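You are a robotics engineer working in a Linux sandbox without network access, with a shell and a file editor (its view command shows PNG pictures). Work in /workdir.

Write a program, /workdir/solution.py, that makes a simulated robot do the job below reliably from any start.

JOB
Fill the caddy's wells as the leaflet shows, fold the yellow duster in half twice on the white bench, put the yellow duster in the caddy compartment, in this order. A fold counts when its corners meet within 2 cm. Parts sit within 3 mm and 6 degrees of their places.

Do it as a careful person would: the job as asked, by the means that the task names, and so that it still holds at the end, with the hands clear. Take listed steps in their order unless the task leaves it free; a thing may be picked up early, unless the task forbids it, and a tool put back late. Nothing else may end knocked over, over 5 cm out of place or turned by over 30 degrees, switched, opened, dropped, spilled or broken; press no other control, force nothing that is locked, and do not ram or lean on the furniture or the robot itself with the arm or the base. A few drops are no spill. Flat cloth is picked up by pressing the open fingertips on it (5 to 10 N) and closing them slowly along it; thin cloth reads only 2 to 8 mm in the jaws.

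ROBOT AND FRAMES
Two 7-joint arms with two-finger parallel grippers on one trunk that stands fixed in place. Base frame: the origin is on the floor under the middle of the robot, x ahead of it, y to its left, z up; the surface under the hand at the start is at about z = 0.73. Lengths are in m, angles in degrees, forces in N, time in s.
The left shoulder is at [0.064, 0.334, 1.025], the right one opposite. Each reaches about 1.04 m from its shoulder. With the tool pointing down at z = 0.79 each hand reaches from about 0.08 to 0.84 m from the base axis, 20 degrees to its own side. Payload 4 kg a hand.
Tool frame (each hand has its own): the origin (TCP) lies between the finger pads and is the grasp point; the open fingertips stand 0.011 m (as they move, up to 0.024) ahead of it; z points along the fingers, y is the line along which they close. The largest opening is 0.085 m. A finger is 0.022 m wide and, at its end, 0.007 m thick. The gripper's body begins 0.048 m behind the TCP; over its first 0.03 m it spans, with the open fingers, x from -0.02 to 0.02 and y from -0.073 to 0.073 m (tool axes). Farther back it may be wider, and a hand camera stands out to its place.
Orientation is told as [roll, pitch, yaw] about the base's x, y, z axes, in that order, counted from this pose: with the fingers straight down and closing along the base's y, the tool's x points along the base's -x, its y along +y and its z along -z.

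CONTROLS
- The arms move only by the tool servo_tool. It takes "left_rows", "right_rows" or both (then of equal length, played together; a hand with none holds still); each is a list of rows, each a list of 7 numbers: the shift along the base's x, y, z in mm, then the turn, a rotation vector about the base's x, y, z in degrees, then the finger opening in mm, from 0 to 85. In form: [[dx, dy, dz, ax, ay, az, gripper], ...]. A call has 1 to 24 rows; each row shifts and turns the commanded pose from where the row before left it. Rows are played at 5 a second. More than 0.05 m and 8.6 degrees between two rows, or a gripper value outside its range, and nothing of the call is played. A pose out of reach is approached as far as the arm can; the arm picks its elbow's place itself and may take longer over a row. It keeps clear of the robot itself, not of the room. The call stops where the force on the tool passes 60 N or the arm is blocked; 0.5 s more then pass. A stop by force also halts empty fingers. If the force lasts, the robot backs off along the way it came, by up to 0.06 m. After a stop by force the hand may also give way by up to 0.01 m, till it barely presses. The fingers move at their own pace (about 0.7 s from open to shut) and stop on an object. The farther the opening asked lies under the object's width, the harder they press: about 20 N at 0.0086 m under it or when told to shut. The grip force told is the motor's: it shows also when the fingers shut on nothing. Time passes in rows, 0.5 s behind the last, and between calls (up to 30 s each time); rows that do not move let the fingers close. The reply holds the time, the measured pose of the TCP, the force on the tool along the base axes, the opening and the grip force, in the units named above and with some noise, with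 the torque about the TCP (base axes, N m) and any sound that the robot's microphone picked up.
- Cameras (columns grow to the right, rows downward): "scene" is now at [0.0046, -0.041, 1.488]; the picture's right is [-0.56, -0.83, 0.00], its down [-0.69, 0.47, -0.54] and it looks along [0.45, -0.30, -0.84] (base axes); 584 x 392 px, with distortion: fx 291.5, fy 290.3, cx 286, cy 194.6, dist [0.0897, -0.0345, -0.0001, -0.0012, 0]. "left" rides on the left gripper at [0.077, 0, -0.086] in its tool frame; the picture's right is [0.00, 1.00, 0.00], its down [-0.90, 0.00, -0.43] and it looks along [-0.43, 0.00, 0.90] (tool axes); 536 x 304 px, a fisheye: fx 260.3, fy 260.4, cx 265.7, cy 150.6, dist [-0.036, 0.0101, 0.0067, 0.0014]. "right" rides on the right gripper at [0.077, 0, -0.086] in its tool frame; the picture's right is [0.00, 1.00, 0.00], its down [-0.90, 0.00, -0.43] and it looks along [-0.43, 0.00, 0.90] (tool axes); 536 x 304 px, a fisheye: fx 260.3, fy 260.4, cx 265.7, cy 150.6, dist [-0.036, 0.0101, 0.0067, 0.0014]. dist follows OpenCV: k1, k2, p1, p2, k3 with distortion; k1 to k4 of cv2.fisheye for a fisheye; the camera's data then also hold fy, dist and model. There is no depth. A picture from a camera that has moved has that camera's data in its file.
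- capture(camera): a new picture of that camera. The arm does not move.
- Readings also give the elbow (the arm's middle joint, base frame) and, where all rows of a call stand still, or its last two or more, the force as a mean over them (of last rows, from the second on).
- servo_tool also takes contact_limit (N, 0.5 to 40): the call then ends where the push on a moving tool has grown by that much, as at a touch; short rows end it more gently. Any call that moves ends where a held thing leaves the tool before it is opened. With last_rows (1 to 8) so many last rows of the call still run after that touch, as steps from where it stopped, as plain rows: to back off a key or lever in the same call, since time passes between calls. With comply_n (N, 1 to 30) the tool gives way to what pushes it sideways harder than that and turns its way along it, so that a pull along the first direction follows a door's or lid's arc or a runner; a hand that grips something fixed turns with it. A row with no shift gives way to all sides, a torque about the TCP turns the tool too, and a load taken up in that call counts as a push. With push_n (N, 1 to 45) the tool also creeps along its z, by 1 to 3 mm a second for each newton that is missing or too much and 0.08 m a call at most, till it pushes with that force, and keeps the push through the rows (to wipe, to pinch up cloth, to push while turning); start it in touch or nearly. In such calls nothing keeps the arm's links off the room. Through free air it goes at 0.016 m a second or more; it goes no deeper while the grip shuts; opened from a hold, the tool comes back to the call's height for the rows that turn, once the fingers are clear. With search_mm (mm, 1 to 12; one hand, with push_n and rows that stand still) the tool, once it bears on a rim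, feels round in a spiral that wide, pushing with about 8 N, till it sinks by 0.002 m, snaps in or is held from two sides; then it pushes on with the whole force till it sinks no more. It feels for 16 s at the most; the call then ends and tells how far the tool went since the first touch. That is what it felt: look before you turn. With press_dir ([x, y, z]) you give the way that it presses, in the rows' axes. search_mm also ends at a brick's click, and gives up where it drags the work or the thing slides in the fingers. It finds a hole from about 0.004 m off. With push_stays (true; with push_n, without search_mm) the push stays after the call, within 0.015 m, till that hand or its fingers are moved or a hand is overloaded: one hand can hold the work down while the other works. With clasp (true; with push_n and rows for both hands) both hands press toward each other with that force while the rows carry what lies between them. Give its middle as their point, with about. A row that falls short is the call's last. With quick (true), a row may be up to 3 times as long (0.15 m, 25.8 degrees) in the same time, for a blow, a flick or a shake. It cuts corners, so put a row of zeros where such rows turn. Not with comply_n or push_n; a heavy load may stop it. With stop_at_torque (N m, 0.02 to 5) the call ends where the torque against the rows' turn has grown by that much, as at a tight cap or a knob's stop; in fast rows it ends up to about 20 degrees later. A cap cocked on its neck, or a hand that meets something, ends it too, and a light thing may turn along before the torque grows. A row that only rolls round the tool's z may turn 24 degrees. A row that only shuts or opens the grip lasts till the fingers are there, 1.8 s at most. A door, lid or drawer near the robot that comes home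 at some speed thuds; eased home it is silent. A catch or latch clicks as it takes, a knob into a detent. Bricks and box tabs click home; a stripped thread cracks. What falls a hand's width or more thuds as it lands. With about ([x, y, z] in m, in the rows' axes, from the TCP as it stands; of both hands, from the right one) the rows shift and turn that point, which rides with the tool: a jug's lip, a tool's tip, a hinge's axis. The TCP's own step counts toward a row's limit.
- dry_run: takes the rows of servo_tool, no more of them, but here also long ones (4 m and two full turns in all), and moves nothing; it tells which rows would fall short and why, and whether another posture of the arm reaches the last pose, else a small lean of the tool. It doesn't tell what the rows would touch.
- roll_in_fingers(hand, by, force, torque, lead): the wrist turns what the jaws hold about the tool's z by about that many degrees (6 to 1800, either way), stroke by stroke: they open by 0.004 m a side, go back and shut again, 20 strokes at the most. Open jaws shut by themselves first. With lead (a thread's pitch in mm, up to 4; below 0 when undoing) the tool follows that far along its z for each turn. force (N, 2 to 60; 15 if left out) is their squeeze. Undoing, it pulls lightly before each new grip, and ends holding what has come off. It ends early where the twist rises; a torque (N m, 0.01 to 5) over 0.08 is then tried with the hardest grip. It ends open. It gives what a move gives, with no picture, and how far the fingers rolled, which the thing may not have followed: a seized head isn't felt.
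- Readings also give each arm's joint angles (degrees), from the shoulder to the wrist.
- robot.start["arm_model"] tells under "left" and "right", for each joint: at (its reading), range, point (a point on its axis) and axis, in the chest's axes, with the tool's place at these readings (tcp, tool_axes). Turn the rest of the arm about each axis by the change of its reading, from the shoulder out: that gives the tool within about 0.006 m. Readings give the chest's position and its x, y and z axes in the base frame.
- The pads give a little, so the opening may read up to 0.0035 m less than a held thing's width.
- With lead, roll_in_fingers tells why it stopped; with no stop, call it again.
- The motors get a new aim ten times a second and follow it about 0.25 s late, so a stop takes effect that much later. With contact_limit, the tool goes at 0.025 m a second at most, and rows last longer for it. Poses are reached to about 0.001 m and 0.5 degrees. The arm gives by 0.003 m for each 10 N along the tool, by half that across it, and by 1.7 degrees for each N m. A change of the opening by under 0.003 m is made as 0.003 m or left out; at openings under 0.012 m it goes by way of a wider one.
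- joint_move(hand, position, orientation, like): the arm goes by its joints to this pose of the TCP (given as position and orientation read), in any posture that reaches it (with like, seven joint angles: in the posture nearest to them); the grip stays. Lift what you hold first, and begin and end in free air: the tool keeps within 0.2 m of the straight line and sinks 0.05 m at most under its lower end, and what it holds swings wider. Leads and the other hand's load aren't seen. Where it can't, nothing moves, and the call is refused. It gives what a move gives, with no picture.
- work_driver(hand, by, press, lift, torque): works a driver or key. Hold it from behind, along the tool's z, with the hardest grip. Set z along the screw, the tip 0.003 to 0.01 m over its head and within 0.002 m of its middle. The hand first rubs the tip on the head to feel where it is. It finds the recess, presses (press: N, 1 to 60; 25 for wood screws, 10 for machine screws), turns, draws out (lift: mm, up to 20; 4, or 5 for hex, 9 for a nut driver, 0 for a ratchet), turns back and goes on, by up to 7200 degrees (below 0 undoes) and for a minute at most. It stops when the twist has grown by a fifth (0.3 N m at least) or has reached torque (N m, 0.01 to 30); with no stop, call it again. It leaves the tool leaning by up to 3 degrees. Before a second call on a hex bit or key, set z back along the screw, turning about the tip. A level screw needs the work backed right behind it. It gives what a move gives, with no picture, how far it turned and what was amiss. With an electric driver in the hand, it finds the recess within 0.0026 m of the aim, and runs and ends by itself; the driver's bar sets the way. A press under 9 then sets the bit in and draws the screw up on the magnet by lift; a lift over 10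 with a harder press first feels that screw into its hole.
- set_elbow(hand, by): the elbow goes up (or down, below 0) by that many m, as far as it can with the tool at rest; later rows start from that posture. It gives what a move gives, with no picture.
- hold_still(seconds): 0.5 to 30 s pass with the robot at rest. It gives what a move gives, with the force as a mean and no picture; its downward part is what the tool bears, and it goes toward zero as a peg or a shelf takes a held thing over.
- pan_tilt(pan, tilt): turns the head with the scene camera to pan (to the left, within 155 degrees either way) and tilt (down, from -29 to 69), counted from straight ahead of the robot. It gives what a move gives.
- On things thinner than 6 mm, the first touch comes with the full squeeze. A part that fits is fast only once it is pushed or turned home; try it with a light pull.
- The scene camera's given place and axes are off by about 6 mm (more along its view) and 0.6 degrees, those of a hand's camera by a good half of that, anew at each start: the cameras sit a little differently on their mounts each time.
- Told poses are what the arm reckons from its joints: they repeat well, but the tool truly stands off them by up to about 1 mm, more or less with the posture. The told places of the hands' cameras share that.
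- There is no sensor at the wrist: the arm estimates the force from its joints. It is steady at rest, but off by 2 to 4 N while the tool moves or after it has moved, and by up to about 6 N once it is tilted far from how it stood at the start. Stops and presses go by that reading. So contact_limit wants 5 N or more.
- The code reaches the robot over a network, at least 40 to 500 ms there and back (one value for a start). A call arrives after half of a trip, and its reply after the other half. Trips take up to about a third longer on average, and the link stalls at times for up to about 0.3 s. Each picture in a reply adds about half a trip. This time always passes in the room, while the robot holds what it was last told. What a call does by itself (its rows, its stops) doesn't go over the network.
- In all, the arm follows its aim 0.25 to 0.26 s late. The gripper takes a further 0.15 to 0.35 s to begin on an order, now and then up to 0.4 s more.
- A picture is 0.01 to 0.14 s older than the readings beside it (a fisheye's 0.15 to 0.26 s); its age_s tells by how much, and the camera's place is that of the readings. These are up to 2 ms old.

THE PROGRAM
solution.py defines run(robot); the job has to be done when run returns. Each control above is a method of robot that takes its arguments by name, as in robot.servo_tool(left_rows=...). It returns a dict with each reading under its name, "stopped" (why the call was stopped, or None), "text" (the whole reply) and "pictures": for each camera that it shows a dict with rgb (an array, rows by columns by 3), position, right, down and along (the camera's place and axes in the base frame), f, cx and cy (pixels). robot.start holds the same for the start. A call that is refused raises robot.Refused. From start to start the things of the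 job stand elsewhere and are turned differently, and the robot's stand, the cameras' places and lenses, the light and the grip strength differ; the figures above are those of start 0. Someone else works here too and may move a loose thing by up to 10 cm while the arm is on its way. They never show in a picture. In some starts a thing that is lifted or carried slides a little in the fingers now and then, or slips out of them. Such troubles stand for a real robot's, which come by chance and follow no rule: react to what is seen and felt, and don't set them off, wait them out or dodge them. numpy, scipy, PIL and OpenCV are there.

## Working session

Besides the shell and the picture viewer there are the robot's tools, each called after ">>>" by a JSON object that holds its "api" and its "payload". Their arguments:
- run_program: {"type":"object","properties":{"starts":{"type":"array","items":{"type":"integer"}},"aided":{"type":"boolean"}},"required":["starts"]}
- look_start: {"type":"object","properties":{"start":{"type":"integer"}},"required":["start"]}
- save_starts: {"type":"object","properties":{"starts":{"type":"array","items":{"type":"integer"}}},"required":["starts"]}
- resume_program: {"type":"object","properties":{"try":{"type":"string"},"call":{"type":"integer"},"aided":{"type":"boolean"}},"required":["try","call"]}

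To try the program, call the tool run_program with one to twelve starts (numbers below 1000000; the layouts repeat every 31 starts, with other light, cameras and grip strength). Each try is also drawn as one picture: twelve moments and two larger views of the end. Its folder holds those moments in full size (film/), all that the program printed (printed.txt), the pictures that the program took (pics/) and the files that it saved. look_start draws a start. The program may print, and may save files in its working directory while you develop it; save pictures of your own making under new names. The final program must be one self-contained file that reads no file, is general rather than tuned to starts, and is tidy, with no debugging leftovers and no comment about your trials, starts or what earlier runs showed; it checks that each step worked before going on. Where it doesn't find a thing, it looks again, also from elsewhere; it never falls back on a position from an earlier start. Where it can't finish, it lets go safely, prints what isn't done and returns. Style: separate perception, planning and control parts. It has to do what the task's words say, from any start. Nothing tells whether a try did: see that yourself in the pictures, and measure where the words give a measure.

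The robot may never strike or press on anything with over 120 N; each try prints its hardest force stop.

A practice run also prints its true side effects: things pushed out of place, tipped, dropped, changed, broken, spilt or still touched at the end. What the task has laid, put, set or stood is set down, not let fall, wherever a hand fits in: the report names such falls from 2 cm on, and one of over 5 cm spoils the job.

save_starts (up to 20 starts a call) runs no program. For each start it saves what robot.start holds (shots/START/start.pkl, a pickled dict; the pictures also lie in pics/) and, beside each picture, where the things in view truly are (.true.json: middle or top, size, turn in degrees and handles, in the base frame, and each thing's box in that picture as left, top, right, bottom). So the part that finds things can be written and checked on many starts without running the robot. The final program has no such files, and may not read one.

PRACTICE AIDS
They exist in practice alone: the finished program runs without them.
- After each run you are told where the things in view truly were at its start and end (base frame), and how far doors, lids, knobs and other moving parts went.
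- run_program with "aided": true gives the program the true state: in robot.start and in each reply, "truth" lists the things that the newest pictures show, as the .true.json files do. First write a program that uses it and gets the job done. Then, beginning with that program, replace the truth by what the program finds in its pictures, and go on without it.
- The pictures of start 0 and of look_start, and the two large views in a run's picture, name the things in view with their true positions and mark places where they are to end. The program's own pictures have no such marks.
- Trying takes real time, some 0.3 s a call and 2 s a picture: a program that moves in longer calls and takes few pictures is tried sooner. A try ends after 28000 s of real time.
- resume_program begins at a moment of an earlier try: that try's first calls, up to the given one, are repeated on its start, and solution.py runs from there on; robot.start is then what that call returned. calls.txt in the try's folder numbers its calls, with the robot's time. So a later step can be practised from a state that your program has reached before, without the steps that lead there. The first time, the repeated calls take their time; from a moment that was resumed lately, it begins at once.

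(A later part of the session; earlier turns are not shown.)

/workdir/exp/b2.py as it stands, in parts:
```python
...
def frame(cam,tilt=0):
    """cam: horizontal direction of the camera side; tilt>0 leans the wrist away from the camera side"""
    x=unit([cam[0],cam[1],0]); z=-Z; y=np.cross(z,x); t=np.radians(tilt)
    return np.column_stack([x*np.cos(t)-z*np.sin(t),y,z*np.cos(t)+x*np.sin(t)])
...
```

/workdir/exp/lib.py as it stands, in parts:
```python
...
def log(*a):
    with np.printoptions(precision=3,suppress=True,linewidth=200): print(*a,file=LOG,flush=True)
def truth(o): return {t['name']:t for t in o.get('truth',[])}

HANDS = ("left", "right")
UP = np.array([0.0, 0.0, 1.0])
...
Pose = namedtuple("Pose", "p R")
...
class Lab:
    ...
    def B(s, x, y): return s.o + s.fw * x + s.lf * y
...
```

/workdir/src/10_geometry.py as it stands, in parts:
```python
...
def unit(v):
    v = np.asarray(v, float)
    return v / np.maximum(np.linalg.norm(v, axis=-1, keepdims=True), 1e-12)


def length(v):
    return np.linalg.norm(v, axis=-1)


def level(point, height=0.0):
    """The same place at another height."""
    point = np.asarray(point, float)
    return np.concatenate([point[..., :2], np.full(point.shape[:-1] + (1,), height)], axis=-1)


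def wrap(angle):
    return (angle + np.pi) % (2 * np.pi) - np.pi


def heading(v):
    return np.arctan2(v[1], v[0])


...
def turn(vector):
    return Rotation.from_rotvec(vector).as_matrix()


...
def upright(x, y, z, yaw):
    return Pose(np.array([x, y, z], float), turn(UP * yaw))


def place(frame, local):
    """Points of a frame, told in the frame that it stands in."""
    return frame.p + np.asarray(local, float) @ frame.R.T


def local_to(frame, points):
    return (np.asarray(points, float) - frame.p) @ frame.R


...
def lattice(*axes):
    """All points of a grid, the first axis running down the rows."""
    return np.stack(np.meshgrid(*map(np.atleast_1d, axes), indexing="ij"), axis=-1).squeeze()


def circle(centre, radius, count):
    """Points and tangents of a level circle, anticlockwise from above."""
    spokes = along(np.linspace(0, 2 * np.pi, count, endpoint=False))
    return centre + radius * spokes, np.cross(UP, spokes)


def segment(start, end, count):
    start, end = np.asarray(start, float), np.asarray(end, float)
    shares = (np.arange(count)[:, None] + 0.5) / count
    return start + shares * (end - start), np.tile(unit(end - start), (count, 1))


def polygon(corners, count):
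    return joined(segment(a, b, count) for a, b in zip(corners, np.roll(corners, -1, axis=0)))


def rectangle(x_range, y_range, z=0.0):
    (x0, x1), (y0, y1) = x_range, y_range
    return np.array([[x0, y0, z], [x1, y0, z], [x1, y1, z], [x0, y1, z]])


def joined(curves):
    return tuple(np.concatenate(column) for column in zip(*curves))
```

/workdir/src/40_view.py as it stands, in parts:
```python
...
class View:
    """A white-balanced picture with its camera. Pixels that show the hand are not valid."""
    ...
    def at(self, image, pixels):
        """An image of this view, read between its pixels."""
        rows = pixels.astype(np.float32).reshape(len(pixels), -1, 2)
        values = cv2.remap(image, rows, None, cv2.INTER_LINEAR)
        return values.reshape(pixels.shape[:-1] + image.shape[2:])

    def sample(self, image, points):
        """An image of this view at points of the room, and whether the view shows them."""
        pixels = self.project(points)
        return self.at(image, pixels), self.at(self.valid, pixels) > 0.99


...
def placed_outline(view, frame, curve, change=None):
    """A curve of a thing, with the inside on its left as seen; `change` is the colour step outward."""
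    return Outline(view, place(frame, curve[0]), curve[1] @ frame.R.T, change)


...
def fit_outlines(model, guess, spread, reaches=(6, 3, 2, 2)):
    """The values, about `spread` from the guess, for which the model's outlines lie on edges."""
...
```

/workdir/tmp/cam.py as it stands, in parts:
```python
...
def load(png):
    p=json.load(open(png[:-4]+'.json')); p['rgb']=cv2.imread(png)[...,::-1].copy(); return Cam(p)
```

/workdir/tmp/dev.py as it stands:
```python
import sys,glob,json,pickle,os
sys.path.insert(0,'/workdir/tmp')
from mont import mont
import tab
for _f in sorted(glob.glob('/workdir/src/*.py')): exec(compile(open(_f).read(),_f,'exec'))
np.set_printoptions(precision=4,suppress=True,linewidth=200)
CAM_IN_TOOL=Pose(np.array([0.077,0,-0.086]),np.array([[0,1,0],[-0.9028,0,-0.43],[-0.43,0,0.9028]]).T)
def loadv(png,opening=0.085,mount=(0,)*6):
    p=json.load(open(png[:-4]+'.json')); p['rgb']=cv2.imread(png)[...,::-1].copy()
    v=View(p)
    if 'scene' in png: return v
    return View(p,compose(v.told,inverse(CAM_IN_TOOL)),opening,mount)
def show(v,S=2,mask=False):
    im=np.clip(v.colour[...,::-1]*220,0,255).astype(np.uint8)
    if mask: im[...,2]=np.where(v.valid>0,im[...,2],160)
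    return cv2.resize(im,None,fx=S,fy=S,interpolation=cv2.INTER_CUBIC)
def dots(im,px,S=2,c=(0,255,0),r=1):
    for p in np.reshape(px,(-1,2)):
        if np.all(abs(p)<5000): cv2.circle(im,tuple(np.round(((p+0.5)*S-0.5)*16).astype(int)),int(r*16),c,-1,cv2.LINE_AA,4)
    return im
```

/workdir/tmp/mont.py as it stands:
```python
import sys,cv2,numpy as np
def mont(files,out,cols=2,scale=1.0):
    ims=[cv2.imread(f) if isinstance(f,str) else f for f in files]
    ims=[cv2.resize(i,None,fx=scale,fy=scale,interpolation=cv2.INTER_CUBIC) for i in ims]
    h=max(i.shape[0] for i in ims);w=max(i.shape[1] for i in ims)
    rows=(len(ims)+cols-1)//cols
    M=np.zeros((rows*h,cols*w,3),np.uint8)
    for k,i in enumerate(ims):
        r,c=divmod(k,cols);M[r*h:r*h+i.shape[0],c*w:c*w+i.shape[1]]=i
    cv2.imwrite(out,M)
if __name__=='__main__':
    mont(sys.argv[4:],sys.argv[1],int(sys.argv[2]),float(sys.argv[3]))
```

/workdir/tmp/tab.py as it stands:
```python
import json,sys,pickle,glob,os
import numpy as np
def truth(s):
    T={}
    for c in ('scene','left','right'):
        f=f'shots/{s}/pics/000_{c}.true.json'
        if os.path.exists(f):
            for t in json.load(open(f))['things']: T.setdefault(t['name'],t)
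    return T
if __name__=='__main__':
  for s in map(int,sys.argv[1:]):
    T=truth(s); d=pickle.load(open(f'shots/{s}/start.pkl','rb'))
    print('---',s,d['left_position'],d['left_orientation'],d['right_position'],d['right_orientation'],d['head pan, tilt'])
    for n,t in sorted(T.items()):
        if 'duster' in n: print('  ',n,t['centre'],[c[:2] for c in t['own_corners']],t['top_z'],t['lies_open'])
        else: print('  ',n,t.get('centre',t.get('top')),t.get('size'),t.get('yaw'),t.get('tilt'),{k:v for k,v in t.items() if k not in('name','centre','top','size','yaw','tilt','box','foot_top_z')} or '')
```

View /workdir/tmp/m.png

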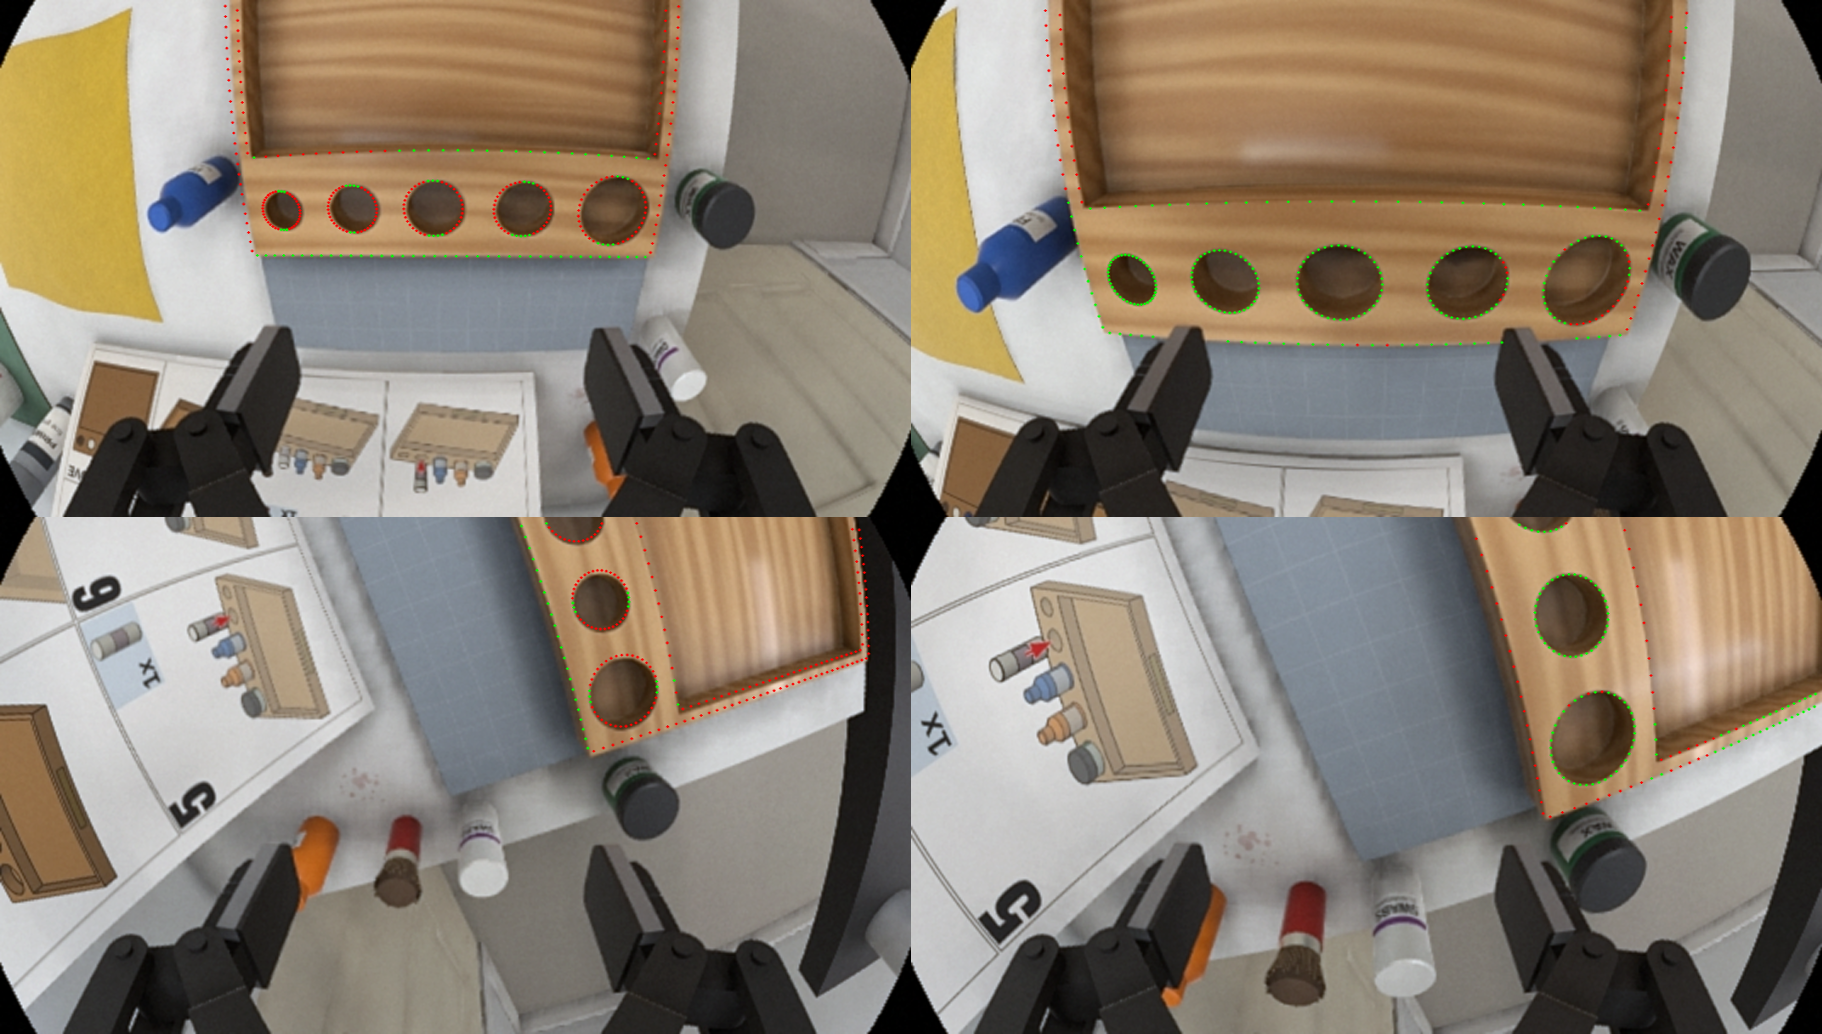

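```bash
cd /workdir && cat >> tmp/dev.py <<'E'
def start_views(s):
    d=pickle.load(open(f'/workdir/shots/{s}/start.pkl','rb')); V={'scene':View(d['pictures']['scene'])}
    for h in HANDS:
        V[h]=View(d['pictures'][h],Pose(np.array(d[h+'_position']),Rotation.from_euler('xyz',d[h+'_orientation'],degrees=True).as_matrix()@np.diag([-1.,1,-1])),0.085)
    return V
def tframe(t,z=None):
    p=t.get('centre',t.get('top')); return upright(p[0],p[1],p[2] if z is None else z,np.radians(t['yaw']+90))
E
cat > tmp/t.py <<'E'
from dev import *
import collections
S=collections.defaultdict(list)
for s in range(31):
    T=tab.truth(s); V=start_views(s); C=tframe(T['wooden caddy'],0.745); B=tframe(T['white bench'])
    c=np.array(T['yellow duster']['centre'])
    pts={'wood':place(C,lattice(np.linspace(-.08,.03,8),np.linspace(-.08,.08,8),0)),'duster':c+lattice(np.linspace(-.06,.06,8),np.linspace(-.06,.06,8),0),
     'bench':place(B,lattice(np.linspace(-.28,-.26,8),np.linspace(-.3,-.05,8),0)),'panel':place(B,[.093,.03,0]+np.array([0.022,-.155,.045])+lattice(np.linspace(-.003,.003,8),np.linspace(-.02,.02,8),0))}
    for n,k,z in (('orange','orange polish bottle',0.008),('blue','blue polish bottle',0.008),('pot','green wax pot',0.02),('red','red buffing brush',-0.02),('bristle','red buffing brush',0.03),('tube','white swab tube',0.03)):
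        if k in T and not T[k]['tilt']: pts[n]=np.array(T[k]['centre'])+lattice(np.linspace(-.003,.003,3),np.linspace(-.003,.003,3),z)
    for n,P in pts.items():
        for cam,v in V.items():
            col,ok=v.sample(v.colour,P)
            if ok.mean()>.8: m=np.median(col[ok],0); S[n,cam=='scene'].append([m[0],m[1]/m[0],m[2]/m[0]])
for k,v in sorted(S.items()): print(k,len(v),np.percentile(v,[5,25,50,75,95],axis=0).T.round(2).tolist())
E
python3 tmp/t.py
```

```text
('bench', False) 47 [[0.96, 0.98, 0.99, 1.0, 1.01], [0.99, 1.0, 1.0, 1.0, 1.01], [0.99, 1.0, 1.0, 1.01, 1.02]]
('bench', True) 31 [[0.99, 1.0, 1.02, 1.05, 1.09], [0.98, 0.99, 0.99, 1.0, 1.01], [0.96, 0.98, 0.99, 1.01, 1.01]]
('blue', False) 54 [[0.18, 0.2, 0.22, 0.24, 0.28], [1.47, 1.55, 1.59, 1.65, 1.74], [2.47, 2.75, 2.84, 2.97, 3.19]]
('blue', True) 29 [[0.18, 0.18, 0.19, 0.22, 0.41], [1.11, 1.5, 1.61, 1.7, 1.73], [1.47, 2.65, 2.9, 3.08, 3.17]]
('bristle', False) 42 [[0.35, 0.38, 0.41, 0.44, 0.5], [0.79, 0.81, 0.81, 0.82, 0.85], [0.65, 0.66, 0.68, 0.69, 0.73]]
('bristle', True) 30 [[0.32, 0.37, 0.41, 0.45, 0.56], [0.77, 0.8, 0.81, 0.83, 0.94], [0.57, 0.65, 0.66, 0.69, 0.9]]
('duster', False) 51 [[0.87, 0.9, 0.92, 0.93, 0.95], [0.81, 0.83, 0.83, 0.84, 0.85], [0.21, 0.27, 0.3, 0.35, 0.4]]
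('duster', True) 31 [[0.91, 0.94, 0.95, 0.96, 0.99], [0.81, 0.82, 0.82, 0.83, 0.84], [0.26, 0.28, 0.29, 0.3, 0.31]]
('orange', False) 47 [[0.7, 0.76, 0.86, 0.9, 0.96], [0.5, 0.52, 0.53, 0.53, 0.56], [0.14, 0.17, 0.18, 0.2, 0.28]]
('orange', True) 28 [[0.73, 0.77, 0.84, 0.87, 0.92], [0.5, 0.51, 0.52, 0.53, 0.63], [0.13, 0.17, 0.19, 0.21, 0.4]]
('panel', False) 28 [[0.57, 0.58, 0.6, 0.61, 0.62], [0.72, 0.73, 0.74, 0.74, 0.75], [0.47, 0.48, 0.49, 0.49, 0.5]]
('panel', True) 31 [[0.57, 0.6, 0.61, 0.62, 0.63], [0.72, 0.73, 0.74, 0.75, 0.75], [0.46, 0.48, 0.49, 0.5, 0.52]]
('pot', False) 51 [[0.21, 0.23, 0.24, 0.3, 0.33], [0.95, 0.99, 1.01, 1.03, 1.06], [0.95, 1.01, 1.04, 1.08, 1.12]]
('pot', True) 27 [[0.22, 0.23, 0.24, 0.26, 0.28], [0.99, 1.0, 1.02, 1.03, 1.04], [0.98, 1.02, 1.03, 1.05, 1.1]]
('red', False) 51 [[0.37, 0.41, 0.46, 0.52, 0.66], [0.25, 0.32, 0.37, 0.6, 0.81], [0.23, 0.29, 0.33, 0.58, 0.74]]
('red', True) 30 [[0.41, 0.46, 0.48, 0.52, 0.75], [0.26, 0.32, 0.41, 0.66, 0.93], [0.23, 0.27, 0.36, 0.59, 0.91]]
('tube', False) 48 [[0.92, 0.96, 1.0, 1.07, 1.1], [0.98, 1.0, 1.01, 1.01, 1.03], [0.97, 0.99, 1.01, 1.02, 1.05]]
('tube', True) 29 [[0.7, 0.88, 1.01, 1.09, 1.15], [0.93, 0.98, 0.99, 1.0, 1.02], [0.88, 0.95, 0.97, 1.0, 1.02]]
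('wood', False) 49 [[0.75, 0.78, 0.8, 0.83, 0.87], [0.75, 0.76, 0.78, 0.78, 0.79], [0.51, 0.53, 0.55, 0.56, 0.58]]
('wood', True) 31 [[0.81, 0.83, 0.85, 0.86, 0.89], [0.76, 0.77, 0.78, 0.79, 0.79], [0.54, 0.55, 0.57, 0.57, 0.59]]
```

```bash
cd /workdir && cat > src/30_things.py <<'E'
# --------------------------------------------------------------------------------------
# The things of the job. Each has a frame with x toward its back, y to its left and z up.
# Colours are told as shares of the bench's white.
# --------------------------------------------------------------------------------------

BENCH_TOP = 0.73
BENCH_DEPTH, BENCH_WIDTH = 0.58, 0.71
BOARD_TOP = BENCH_TOP + 0.009

CADDY_TOP = BOARD_TOP + 0.026
CADDY_FLOOR = CADDY_TOP - 0.020
CADDY_SIDE = 0.24
COMPARTMENT = ((-0.111, 0.0605), (-0.111, 0.111))
Well = namedtuple("Well", "centre radius")
WELLS = [Well(np.array([0.0923, y, 0.0]), radius) for y, radius in
         ((0.090, 0.0206), (0.038, 0.0156), (-0.010, 0.0156), (-0.054, 0.0136), (-0.096, 0.0116))]
WOOD = (0.80, 0.62, 0.44)

LEAFLET_WIDTH, LEAFLET_HEIGHT, LEAFLET_LEAN = 0.42, 0.30, np.radians(28)
PLAN_SIDE, PLAN_CENTRE = 0.092, (-0.153, 0.063)
PLAN_BROWN = (0.60, 0.44, 0.29)

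DUSTER_SIDE = 0.25
YELLOW = (0.92, 0.76, 0.28)

WHITE, CHARCOAL = (1.0, 1.0, 1.0), (0.24, 0.24, 0.25)
ORANGE, BLUE, GREEN = (0.86, 0.45, 0.15), (0.22, 0.35, 0.62), (0.14, 0.26, 0.17)
RED, BRISTLE = (0.46, 0.15, 0.14), (0.41, 0.33, 0.28)
E
cat >> src/40_view.py <<'E'


def tint(colour):
    """Brightness and two axes of hue, on a scale of ratios."""
    return np.log(np.asarray(colour, np.float32) + 0.06) @ np.float32(
        [[1 / 3, 0.707, 0.408], [1 / 3, -0.707, 0.408], [1 / 3, 0.0, -0.816]])


def likeness(colours, reference, shade=0.35):
    """From 0 to 1: how well colours match a reference, allowing for shading and for the camera."""
    wanted = tint(reference)
    strength, hue = length(wanted[1:]), unit(wanted[1:] + 1e-6)
    off = tint(colours) - wanted
    return np.exp(-0.5 * ((off[..., 0] / shade) ** 2
                          + (off[..., 1:] @ hue / (0.05 + 0.22 * strength)) ** 2
                          + (off[..., 1:] @ [-hue[1], hue[0]] / (0.05 + 0.06 * strength)) ** 2)).astype(np.float32)


class Grid:
    """A level grid of square cells over part of a frame."""

    def __init__(self, frame, x_range, y_range, cell):
        self.frame, self.cell = Pose(level(frame.p), frame.R), cell
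        self.corner = np.array([x_range[0], y_range[0]])
        self.local = lattice(np.arange(*x_range, cell), np.arange(*y_range, cell), 0.0)
        self.points = place(self.frame, self.local)
        self.shape = self.points.shape[:2]

    def cells(self, points):
        index = np.round((local_to(self.frame, points)[..., :2] - self.corner) / self.cell).astype(int)
        return tuple(np.moveaxis(np.clip(index, 0, np.array(self.shape) - 1), -1, 0))

    def paint(self, views, images, height, unseen=0.0):
        """The mean of the views' images over the plane at this height."""
        total, count = np.zeros(self.shape, np.float32), np.zeros(self.shape, np.float32)
        for view, image in zip(views, images):
            values, shown = view.sample(image, self.points + UP * height)
            total += values * shown
            count += shown
        return np.where(count > 0, total / np.maximum(count, 1), unseen).astype(np.float32)

    def match(self, layer, marks, weights, yaw=0.0):
        """For a pattern of weighted marks set on each cell in turn, its sum over the layer."""
        offsets = np.round((marks @ turn(UP * yaw).T @ self.frame.R)[:, :2] / self.cell).astype(int)
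        half = abs(offsets).max()
        kernel = np.zeros((2 * half + 1,) * 2, np.float32)
        np.add.at(kernel, tuple((offsets + half).T), weights)
        return cv2.filter2D(layer, -1, kernel, borderType=cv2.BORDER_REPLICATE)

    def best(self, scores):
        """Of score maps keyed by yaw, the highest score with its place and yaw."""
        yaw = max(scores, key=lambda key: scores[key].max())
        cell = np.unravel_index(np.argmax(scores[yaw]), self.shape)
        return float(scores[yaw][cell]), self.points[cell], yaw


def contrast_marks(curve, gap):
    """Marks that score the step down from just inside a level curve to just outside it."""
    points, tangents = curve
    outward = np.cross(tangents, UP) * gap
    return np.concatenate([points - outward, points + outward]), np.repeat([1.0, -1.0], len(points)) / len(points)
E
cat > src/50_scene.py <<'E'
# --------------------------------------------------------------------------------------
# Perception: bench, leaflet and caddy
# --------------------------------------------------------------------------------------

ROBOT = upright(0.0, 0.0, 0.0, 0.0)


def bench_rim():
    """The bench's left, near and right edges."""
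    a, b, c, d = rectangle((-BENCH_DEPTH / 2, BENCH_DEPTH / 2 - 0.08), (-BENCH_WIDTH / 2, BENCH_WIDTH / 2))
    return joined([segment(c, d, 50), segment(d, a, 70), segment(a, b, 50)])


def refine_bench(views, bench, reaches=(5, 3, 2)):
    def model(v):
        return [placed_outline(view, upright(v[0], v[1], BENCH_TOP, v[2]), bench_rim(), (-1, -1, -1)) for view in views]

    fit = fit_outlines(model, [*bench.p[:2], heading(bench.R[:, 0])], (0.01, 0.01, 0.03), reaches)
    return upright(*fit.values[:2], BENCH_TOP, fit.values[2]), fit


def find_bench(views):
    grid = Grid(ROBOT, (-0.2, 1.4), (-1.1, 1.1), 0.008)
    whiteness = grid.paint(views, [np.clip(view.colour.min(axis=2), 0.4, 0.9) for view in views], BENCH_TOP, 0.5)
    marks = contrast_marks(bench_rim(), 0.016)
    score, middle, yaw = grid.best({yaw: grid.match(whiteness, *marks, yaw) for yaw in np.radians(np.arange(-90, 91, 2))})
    return refine_bench(views, upright(*middle[:2], BENCH_TOP, yaw)) if score > 0.12 else None
E
cat > tmp/t.py <<'E'
from dev import *
import time
for s in range(31):
    T=tab.truth(s); V=list(start_views(s).values()); B=tframe(T['white bench']); t=time.time()
    b,f=find_bench(V); print(s,(local_to(B,b.p)*1000).round(),round(np.degrees(heading(b.R[:,0])-heading(B.R[:,0])),1),round(f.share,2),round(time.time()-t,1))
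E
python3 tmp/t.py
```

```text
0 [-9.  5.  0.] -0.3 0.5 0.3
1 [0. 7. 0.] 0.1 0.59 0.3
2 [3. 8. 0.] 0.2 0.38 0.3
3 [-11. -14.   0.] -0.2 0.42 0.3
4 [-14.   6.   0.] -0.3 0.41 0.3
5 [-13.  -1.   0.] -0.2 0.51 0.3
6 [-8. -2.  0.] -0.1 0.43 0.3
7 [-8.  7.  0.] -0.2 0.52 0.3
8 [-11.   3.   0.] -0.5 0.54 0.3
9 [-3. -8.  0.] -0.0 0.4 0.3
10 [-8.  9.  0.] -0.1 0.54 0.3
11 [-11. -12.   0.] -0.4 0.56 0.3
12 [ 7. -6.  0.] -0.3 0.3 0.3
13 [-13.  -6.   0.] -0.1 0.49 0.3
14 [-2. -2.  0.] 2.3 0.23 0.3
15 [-12. -13.   0.] 0.4 0.47 0.3
16 [-7. -3.  0.] 0.3 0.42 0.3
17 [-7.  7.  0.] -0.2 0.61 0.3
18 [-11.  -9.   0.] 0.0 0.45 0.3
19 [-10.   8.   0.] 0.0 0.64 0.3
20 [-7.  7.  0.] -0.3 0.62 0.3
21 [-10.   1.   0.] -0.2 0.49 0.3
22 [-11.  10.   0.] 0.3 0.54 0.3
23 [1. 6. 0.] 0.5 0.36 0.3
24 [-12. -15.   0.] 0.1 0.5 0.3
25 [-11.   3.   0.] 0.1 0.52 0.3
26 [-11.   1.   0.] 0.2 0.43 0.3
27 [-8.  9.  0.] 0.2 0.37 0.3
28 [-13.   6.   0.] 0.7 0.33 0.3
29 [-10.   5.   0.] -0.2 0.6 0.3
30 [-13.   6.   0.] -1.1 0.35 0.3
```

```bash
cd /workdir && sed -i 's/BENCH_DEPTH, BENCH_WIDTH = 0.58, 0.71/BENCH_DEPTH, BENCH_WIDTH = 0.60, 0.73/' src/30_things.py && cat >> src/50_scene.py <<'E'


def caddy_outlines(view, caddy, empty):
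    """The caddy's top edges, with the rims of the wells that are empty."""
    half = (-CADDY_SIDE / 2, CADDY_SIDE / 2)
    hollows = [circle(WELLS[k].centre, WELLS[k].radius, 40) for k in empty] + [polygon(rectangle(*COMPARTMENT), 15)]
    return [placed_outline(view, caddy, joined(hollows), WOOD), placed_outline(view, caddy, polygon(rectangle(half, half), 20))]


def refine_caddy(views, caddy, empty, reaches=(6, 3, 2, 2)):
    def model(v):
        return [line for view in views for line in caddy_outlines(view, upright(v[0], v[1], CADDY_TOP, v[2]), empty)]

    fit = fit_outlines(model, [*caddy.p[:2], heading(caddy.R[:, 0])], (0.005, 0.005, 0.03), reaches)
    return upright(*fit.values[:2], CADDY_TOP, fit.values[2]), fit


def find_caddy(views, bench):
    """The wooden square on the bench, turned so that its dark wells lie at its back."""
    grid = Grid(bench, (-0.45, 0.35), (-0.5, 0.5), 0.004)
    wood = grid.paint(views, [likeness(view.colour, WOOD) for view in views], CADDY_TOP)
    squares = [polygon(rectangle((-half, half), (-half, half)), 30)[0] for half in (0.03, 0.07, 0.113, 0.13, 0.15)]
    weights = np.repeat([0.25, 0.25, 0.5, -0.5, -0.25], 120) / 120
    score, middle, yaw = grid.best({yaw: grid.match(wood, np.concatenate(squares), weights, yaw)
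                                    for yaw in np.radians(np.arange(0, 90, 3))})
    if score < 0.25:
        return None
    grid = Grid(upright(*middle, yaw), (-0.14, 0.14), (-0.14, 0.14), 0.002)
    darkness = -grid.paint(views, [np.clip(view.colour[..., 0], 0.45, 0.85) for view in views], CADDY_TOP, 0.7)
    marks = contrast_marks(joined(circle(well.centre, well.radius - 0.002, 24) for well in WELLS), 0.006)
    near = length(grid.local) < 0.015
    _, middle, yaw = grid.best({yaw: grid.match(darkness, *marks, yaw) * near for yaw in yaw + np.arange(4) * np.pi / 2})
    return upright(*middle[:2], CADDY_TOP, yaw)


def on_leaflet(left, up):
    """Points of the leaflet's face in its frame, whose origin is the middle of its foot."""
    left, up = np.broadcast_arrays(left, up)
    return np.stack([up * np.sin(LEAFLET_LEAN), left, up * np.cos(LEAFLET_LEAN)], axis=-1)


def plan_rim():
    corners = rectangle((-0.5, 0.5), (-0.5, 0.5)) * PLAN_SIDE
    return polygon(on_leaflet(PLAN_CENTRE[0] + corners[:, 1], PLAN_CENTRE[1] + corners[:, 0]), 12)


def refine_leaflet(views, leaflet):
    def model(v):
        return [placed_outline(view, upright(v[0], v[1], BENCH_TOP, v[2]), plan_rim(), WHITE) for view in views]

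    fit = fit_outlines(model, [*leaflet.p[:2], heading(leaflet.R[:, 0])], (0.01, 0.01, 0.01), (5, 3, 2))
    return upright(*fit.values[:2], BENCH_TOP, fit.values[2]), fit


def find_leaflet(views, bench):
    """The leaflet, by the brown square on it that shows the filled caddy from above."""
    spots = place(bench, lattice(np.arange(-0.02, 0.2, 0.006), np.arange(-0.15, 0.2, 0.006), 0.0))
    ring = polygon(rectangle((-1, 1), (-1, 1)), 5)[0] * PLAN_SIDE / 2
    total = np.zeros(spots.shape[:2])
    for view in views:
        brown = likeness(view.colour, PLAN_BROWN, 0.15)
        for scale, weight in ((0.4, 0.5), (0.85, 0.5), (1.2, -1.0)):
            marks = on_leaflet(PLAN_CENTRE[0] + scale * ring[:, 1], PLAN_CENTRE[1] + scale * ring[:, 0]) @ bench.R.T
            values, shown = view.sample(brown, spots[:, :, None] + marks)
            total += weight * (values * shown).mean(axis=2)
    if total.max() < 0.3:
        return None
    return refine_leaflet(views, Pose(spots[np.unravel_index(np.argmax(total), total.shape)], bench.R))
E
cat > tmp/t.py <<'E'
from dev import *
import time
for s in range(31):
    T=tab.truth(s); V=list(start_views(s).values()); B=tframe(T['white bench']); t=time.time()
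    b,f=find_bench(V); C=tframe(T['wooden caddy']); c=find_caddy(V,b); l,fl=find_leaflet(V,b)
    e=lambda B,b:((local_to(B,b.p)[:2]*1000).round(),round(np.degrees(wrap(heading(b.R[:,0])-heading(B.R[:,0]))),1))
    print(s,*e(B,b),round(f.share,2),'caddy',*e(C,c),'leaf',*e(B,l),round(fl.share,2),round(time.time()-t,1))
E
python3 tmp/t.py
```

```text
0 [ 0. -1.] -0.1 0.71 caddy [ 0. -1.] 0.0 leaf [97. 28.] -0.1 0.66 0.4
1 [10. -3.] 0.1 0.71 caddy [-9.  8.] -1.0 leaf [100.  28.] 0.2 0.59 0.4
2 [13.  4.] 0.3 0.54 caddy [1. 0.] 0.0 leaf [120.  25.] 0.3 0.69 0.5
3 [-1. -1.] -0.2 0.69 caddy [-3. -0.] 0.0 leaf [111.  22.] -0.3 0.78 0.4
4 [2. 2.] -0.2 0.58 caddy [-3. -0.] -1.0 leaf [97. 29.] -0.1 0.65 0.4
5 [ -1. -10.] 0.2 0.62 caddy [-6.  1.] 2.0 leaf [93. 18.] 0.1 0.73 0.5
6 [-4.  4.] 1.1 0.37 caddy [-3. -4.] 1.0 leaf [68. 28.] 1.0 0.82 0.4
7 [2. 1.] -0.2 0.71 caddy [ 0. -2.] 2.0 leaf [104.  28.] -0.1 0.85 0.4
8 [-1. -7.] -0.5 0.52 caddy [-3. -5.] 1.0 leaf [99. 30.] -0.4 0.56 0.4
9 [7. 3.] 0.0 0.56 caddy [ 1. -1.] 0.0 leaf [92. 31.] 0.0 0.37 0.4
10 [ 1. 11.] 0.2 0.5 caddy [-1. -7.] 1.0 leaf [90. 32.] 0.3 0.6 0.4
11 [-1. -2.] -0.4 0.61 caddy [-2.  1.] -1.0 leaf [97. 24.] -0.3 0.73 0.5
12 [ 1. -5.] -0.1 0.58 caddy [1. 2.] -1.0 leaf [94. 29.] -0.0 0.5 0.5
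13 [-3.  1.] -0.1 0.57 caddy [-5. -3.] 1.0 leaf [97. 29.] -0.0 0.92 0.5
14 [-1. -4.] 0.6 0.39 caddy [-1. -3.] 0.0 leaf [94. 27.] 0.6 0.49 0.5
15 [-3. -3.] 0.1 0.48 caddy [-2. -7.] 0.0 leaf [94. 25.] 0.2 0.55 0.5
16 [ 3. -4.] 0.3 0.36 caddy [ 1. -4.] 1.0 leaf [94. 39.] 0.4 0.47 0.4
17 [ 3. -3.] -0.1 0.78 caddy [-0. -1.] 0.0 leaf [96. 28.] -0.3 0.61 0.4
18 [-1.  2.] 0.2 0.54 caddy [-1.  5.] -2.0 leaf [99. 23.] 0.2 0.89 0.4
19 [0. 2.] 0.0 0.68 caddy [-1. -2.] 0.0 leaf [101.  24.] 0.1 0.73 0.4
20 [3. 8.] -0.4 0.58 caddy [-1. -1.] 1.0 leaf [101.  31.] -0.3 0.58 0.4
21 [-0. -0.] -0.2 0.66 caddy [-4. -3.] 0.0 leaf [83. 30.] -0.1 0.91 0.4
22 [ 1. -1.] 0.0 0.57 caddy [-1. -2.] 2.0 leaf [82. 38.] 0.1 0.84 0.4
23 [2. 8.] 0.2 0.48 caddy [-1.  3.] 0.0 leaf [92. 45.] 0.3 0.43 0.4
24 [-2. -5.] 0.0 0.61 caddy [ 1. -2.] 1.0 leaf [104.  23.] 0.1 0.91 0.4
25 [-1. -3.] 0.2 0.55 caddy [-4. -4.] 0.0 leaf [91. 25.] 0.2 0.5 0.4
26 [-1.  2.] 0.2 0.68 caddy [-2. -1.] 0.0 leaf [102.  30.] 0.2 0.7 0.5
27 [2. 7.] 0.2 0.46 caddy [-6.  0.] 0.0 leaf [90. 37.] 0.2 0.24 0.4
28 [-5.  6.] -0.2 0.53 caddy [-1. -2.] 0.0 leaf [95. 24.] -0.1 0.78 0.4
29 [ 0. -5.] -0.2 0.65 caddy [-2. -3.] -1.0 leaf [103.  21.] -0.1 0.58 0.4
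30 [-6.  1.] -0.1 0.39 caddy [-2. -1.] 0.0 leaf [98. 26.] -0.0 0.58 0.4
```

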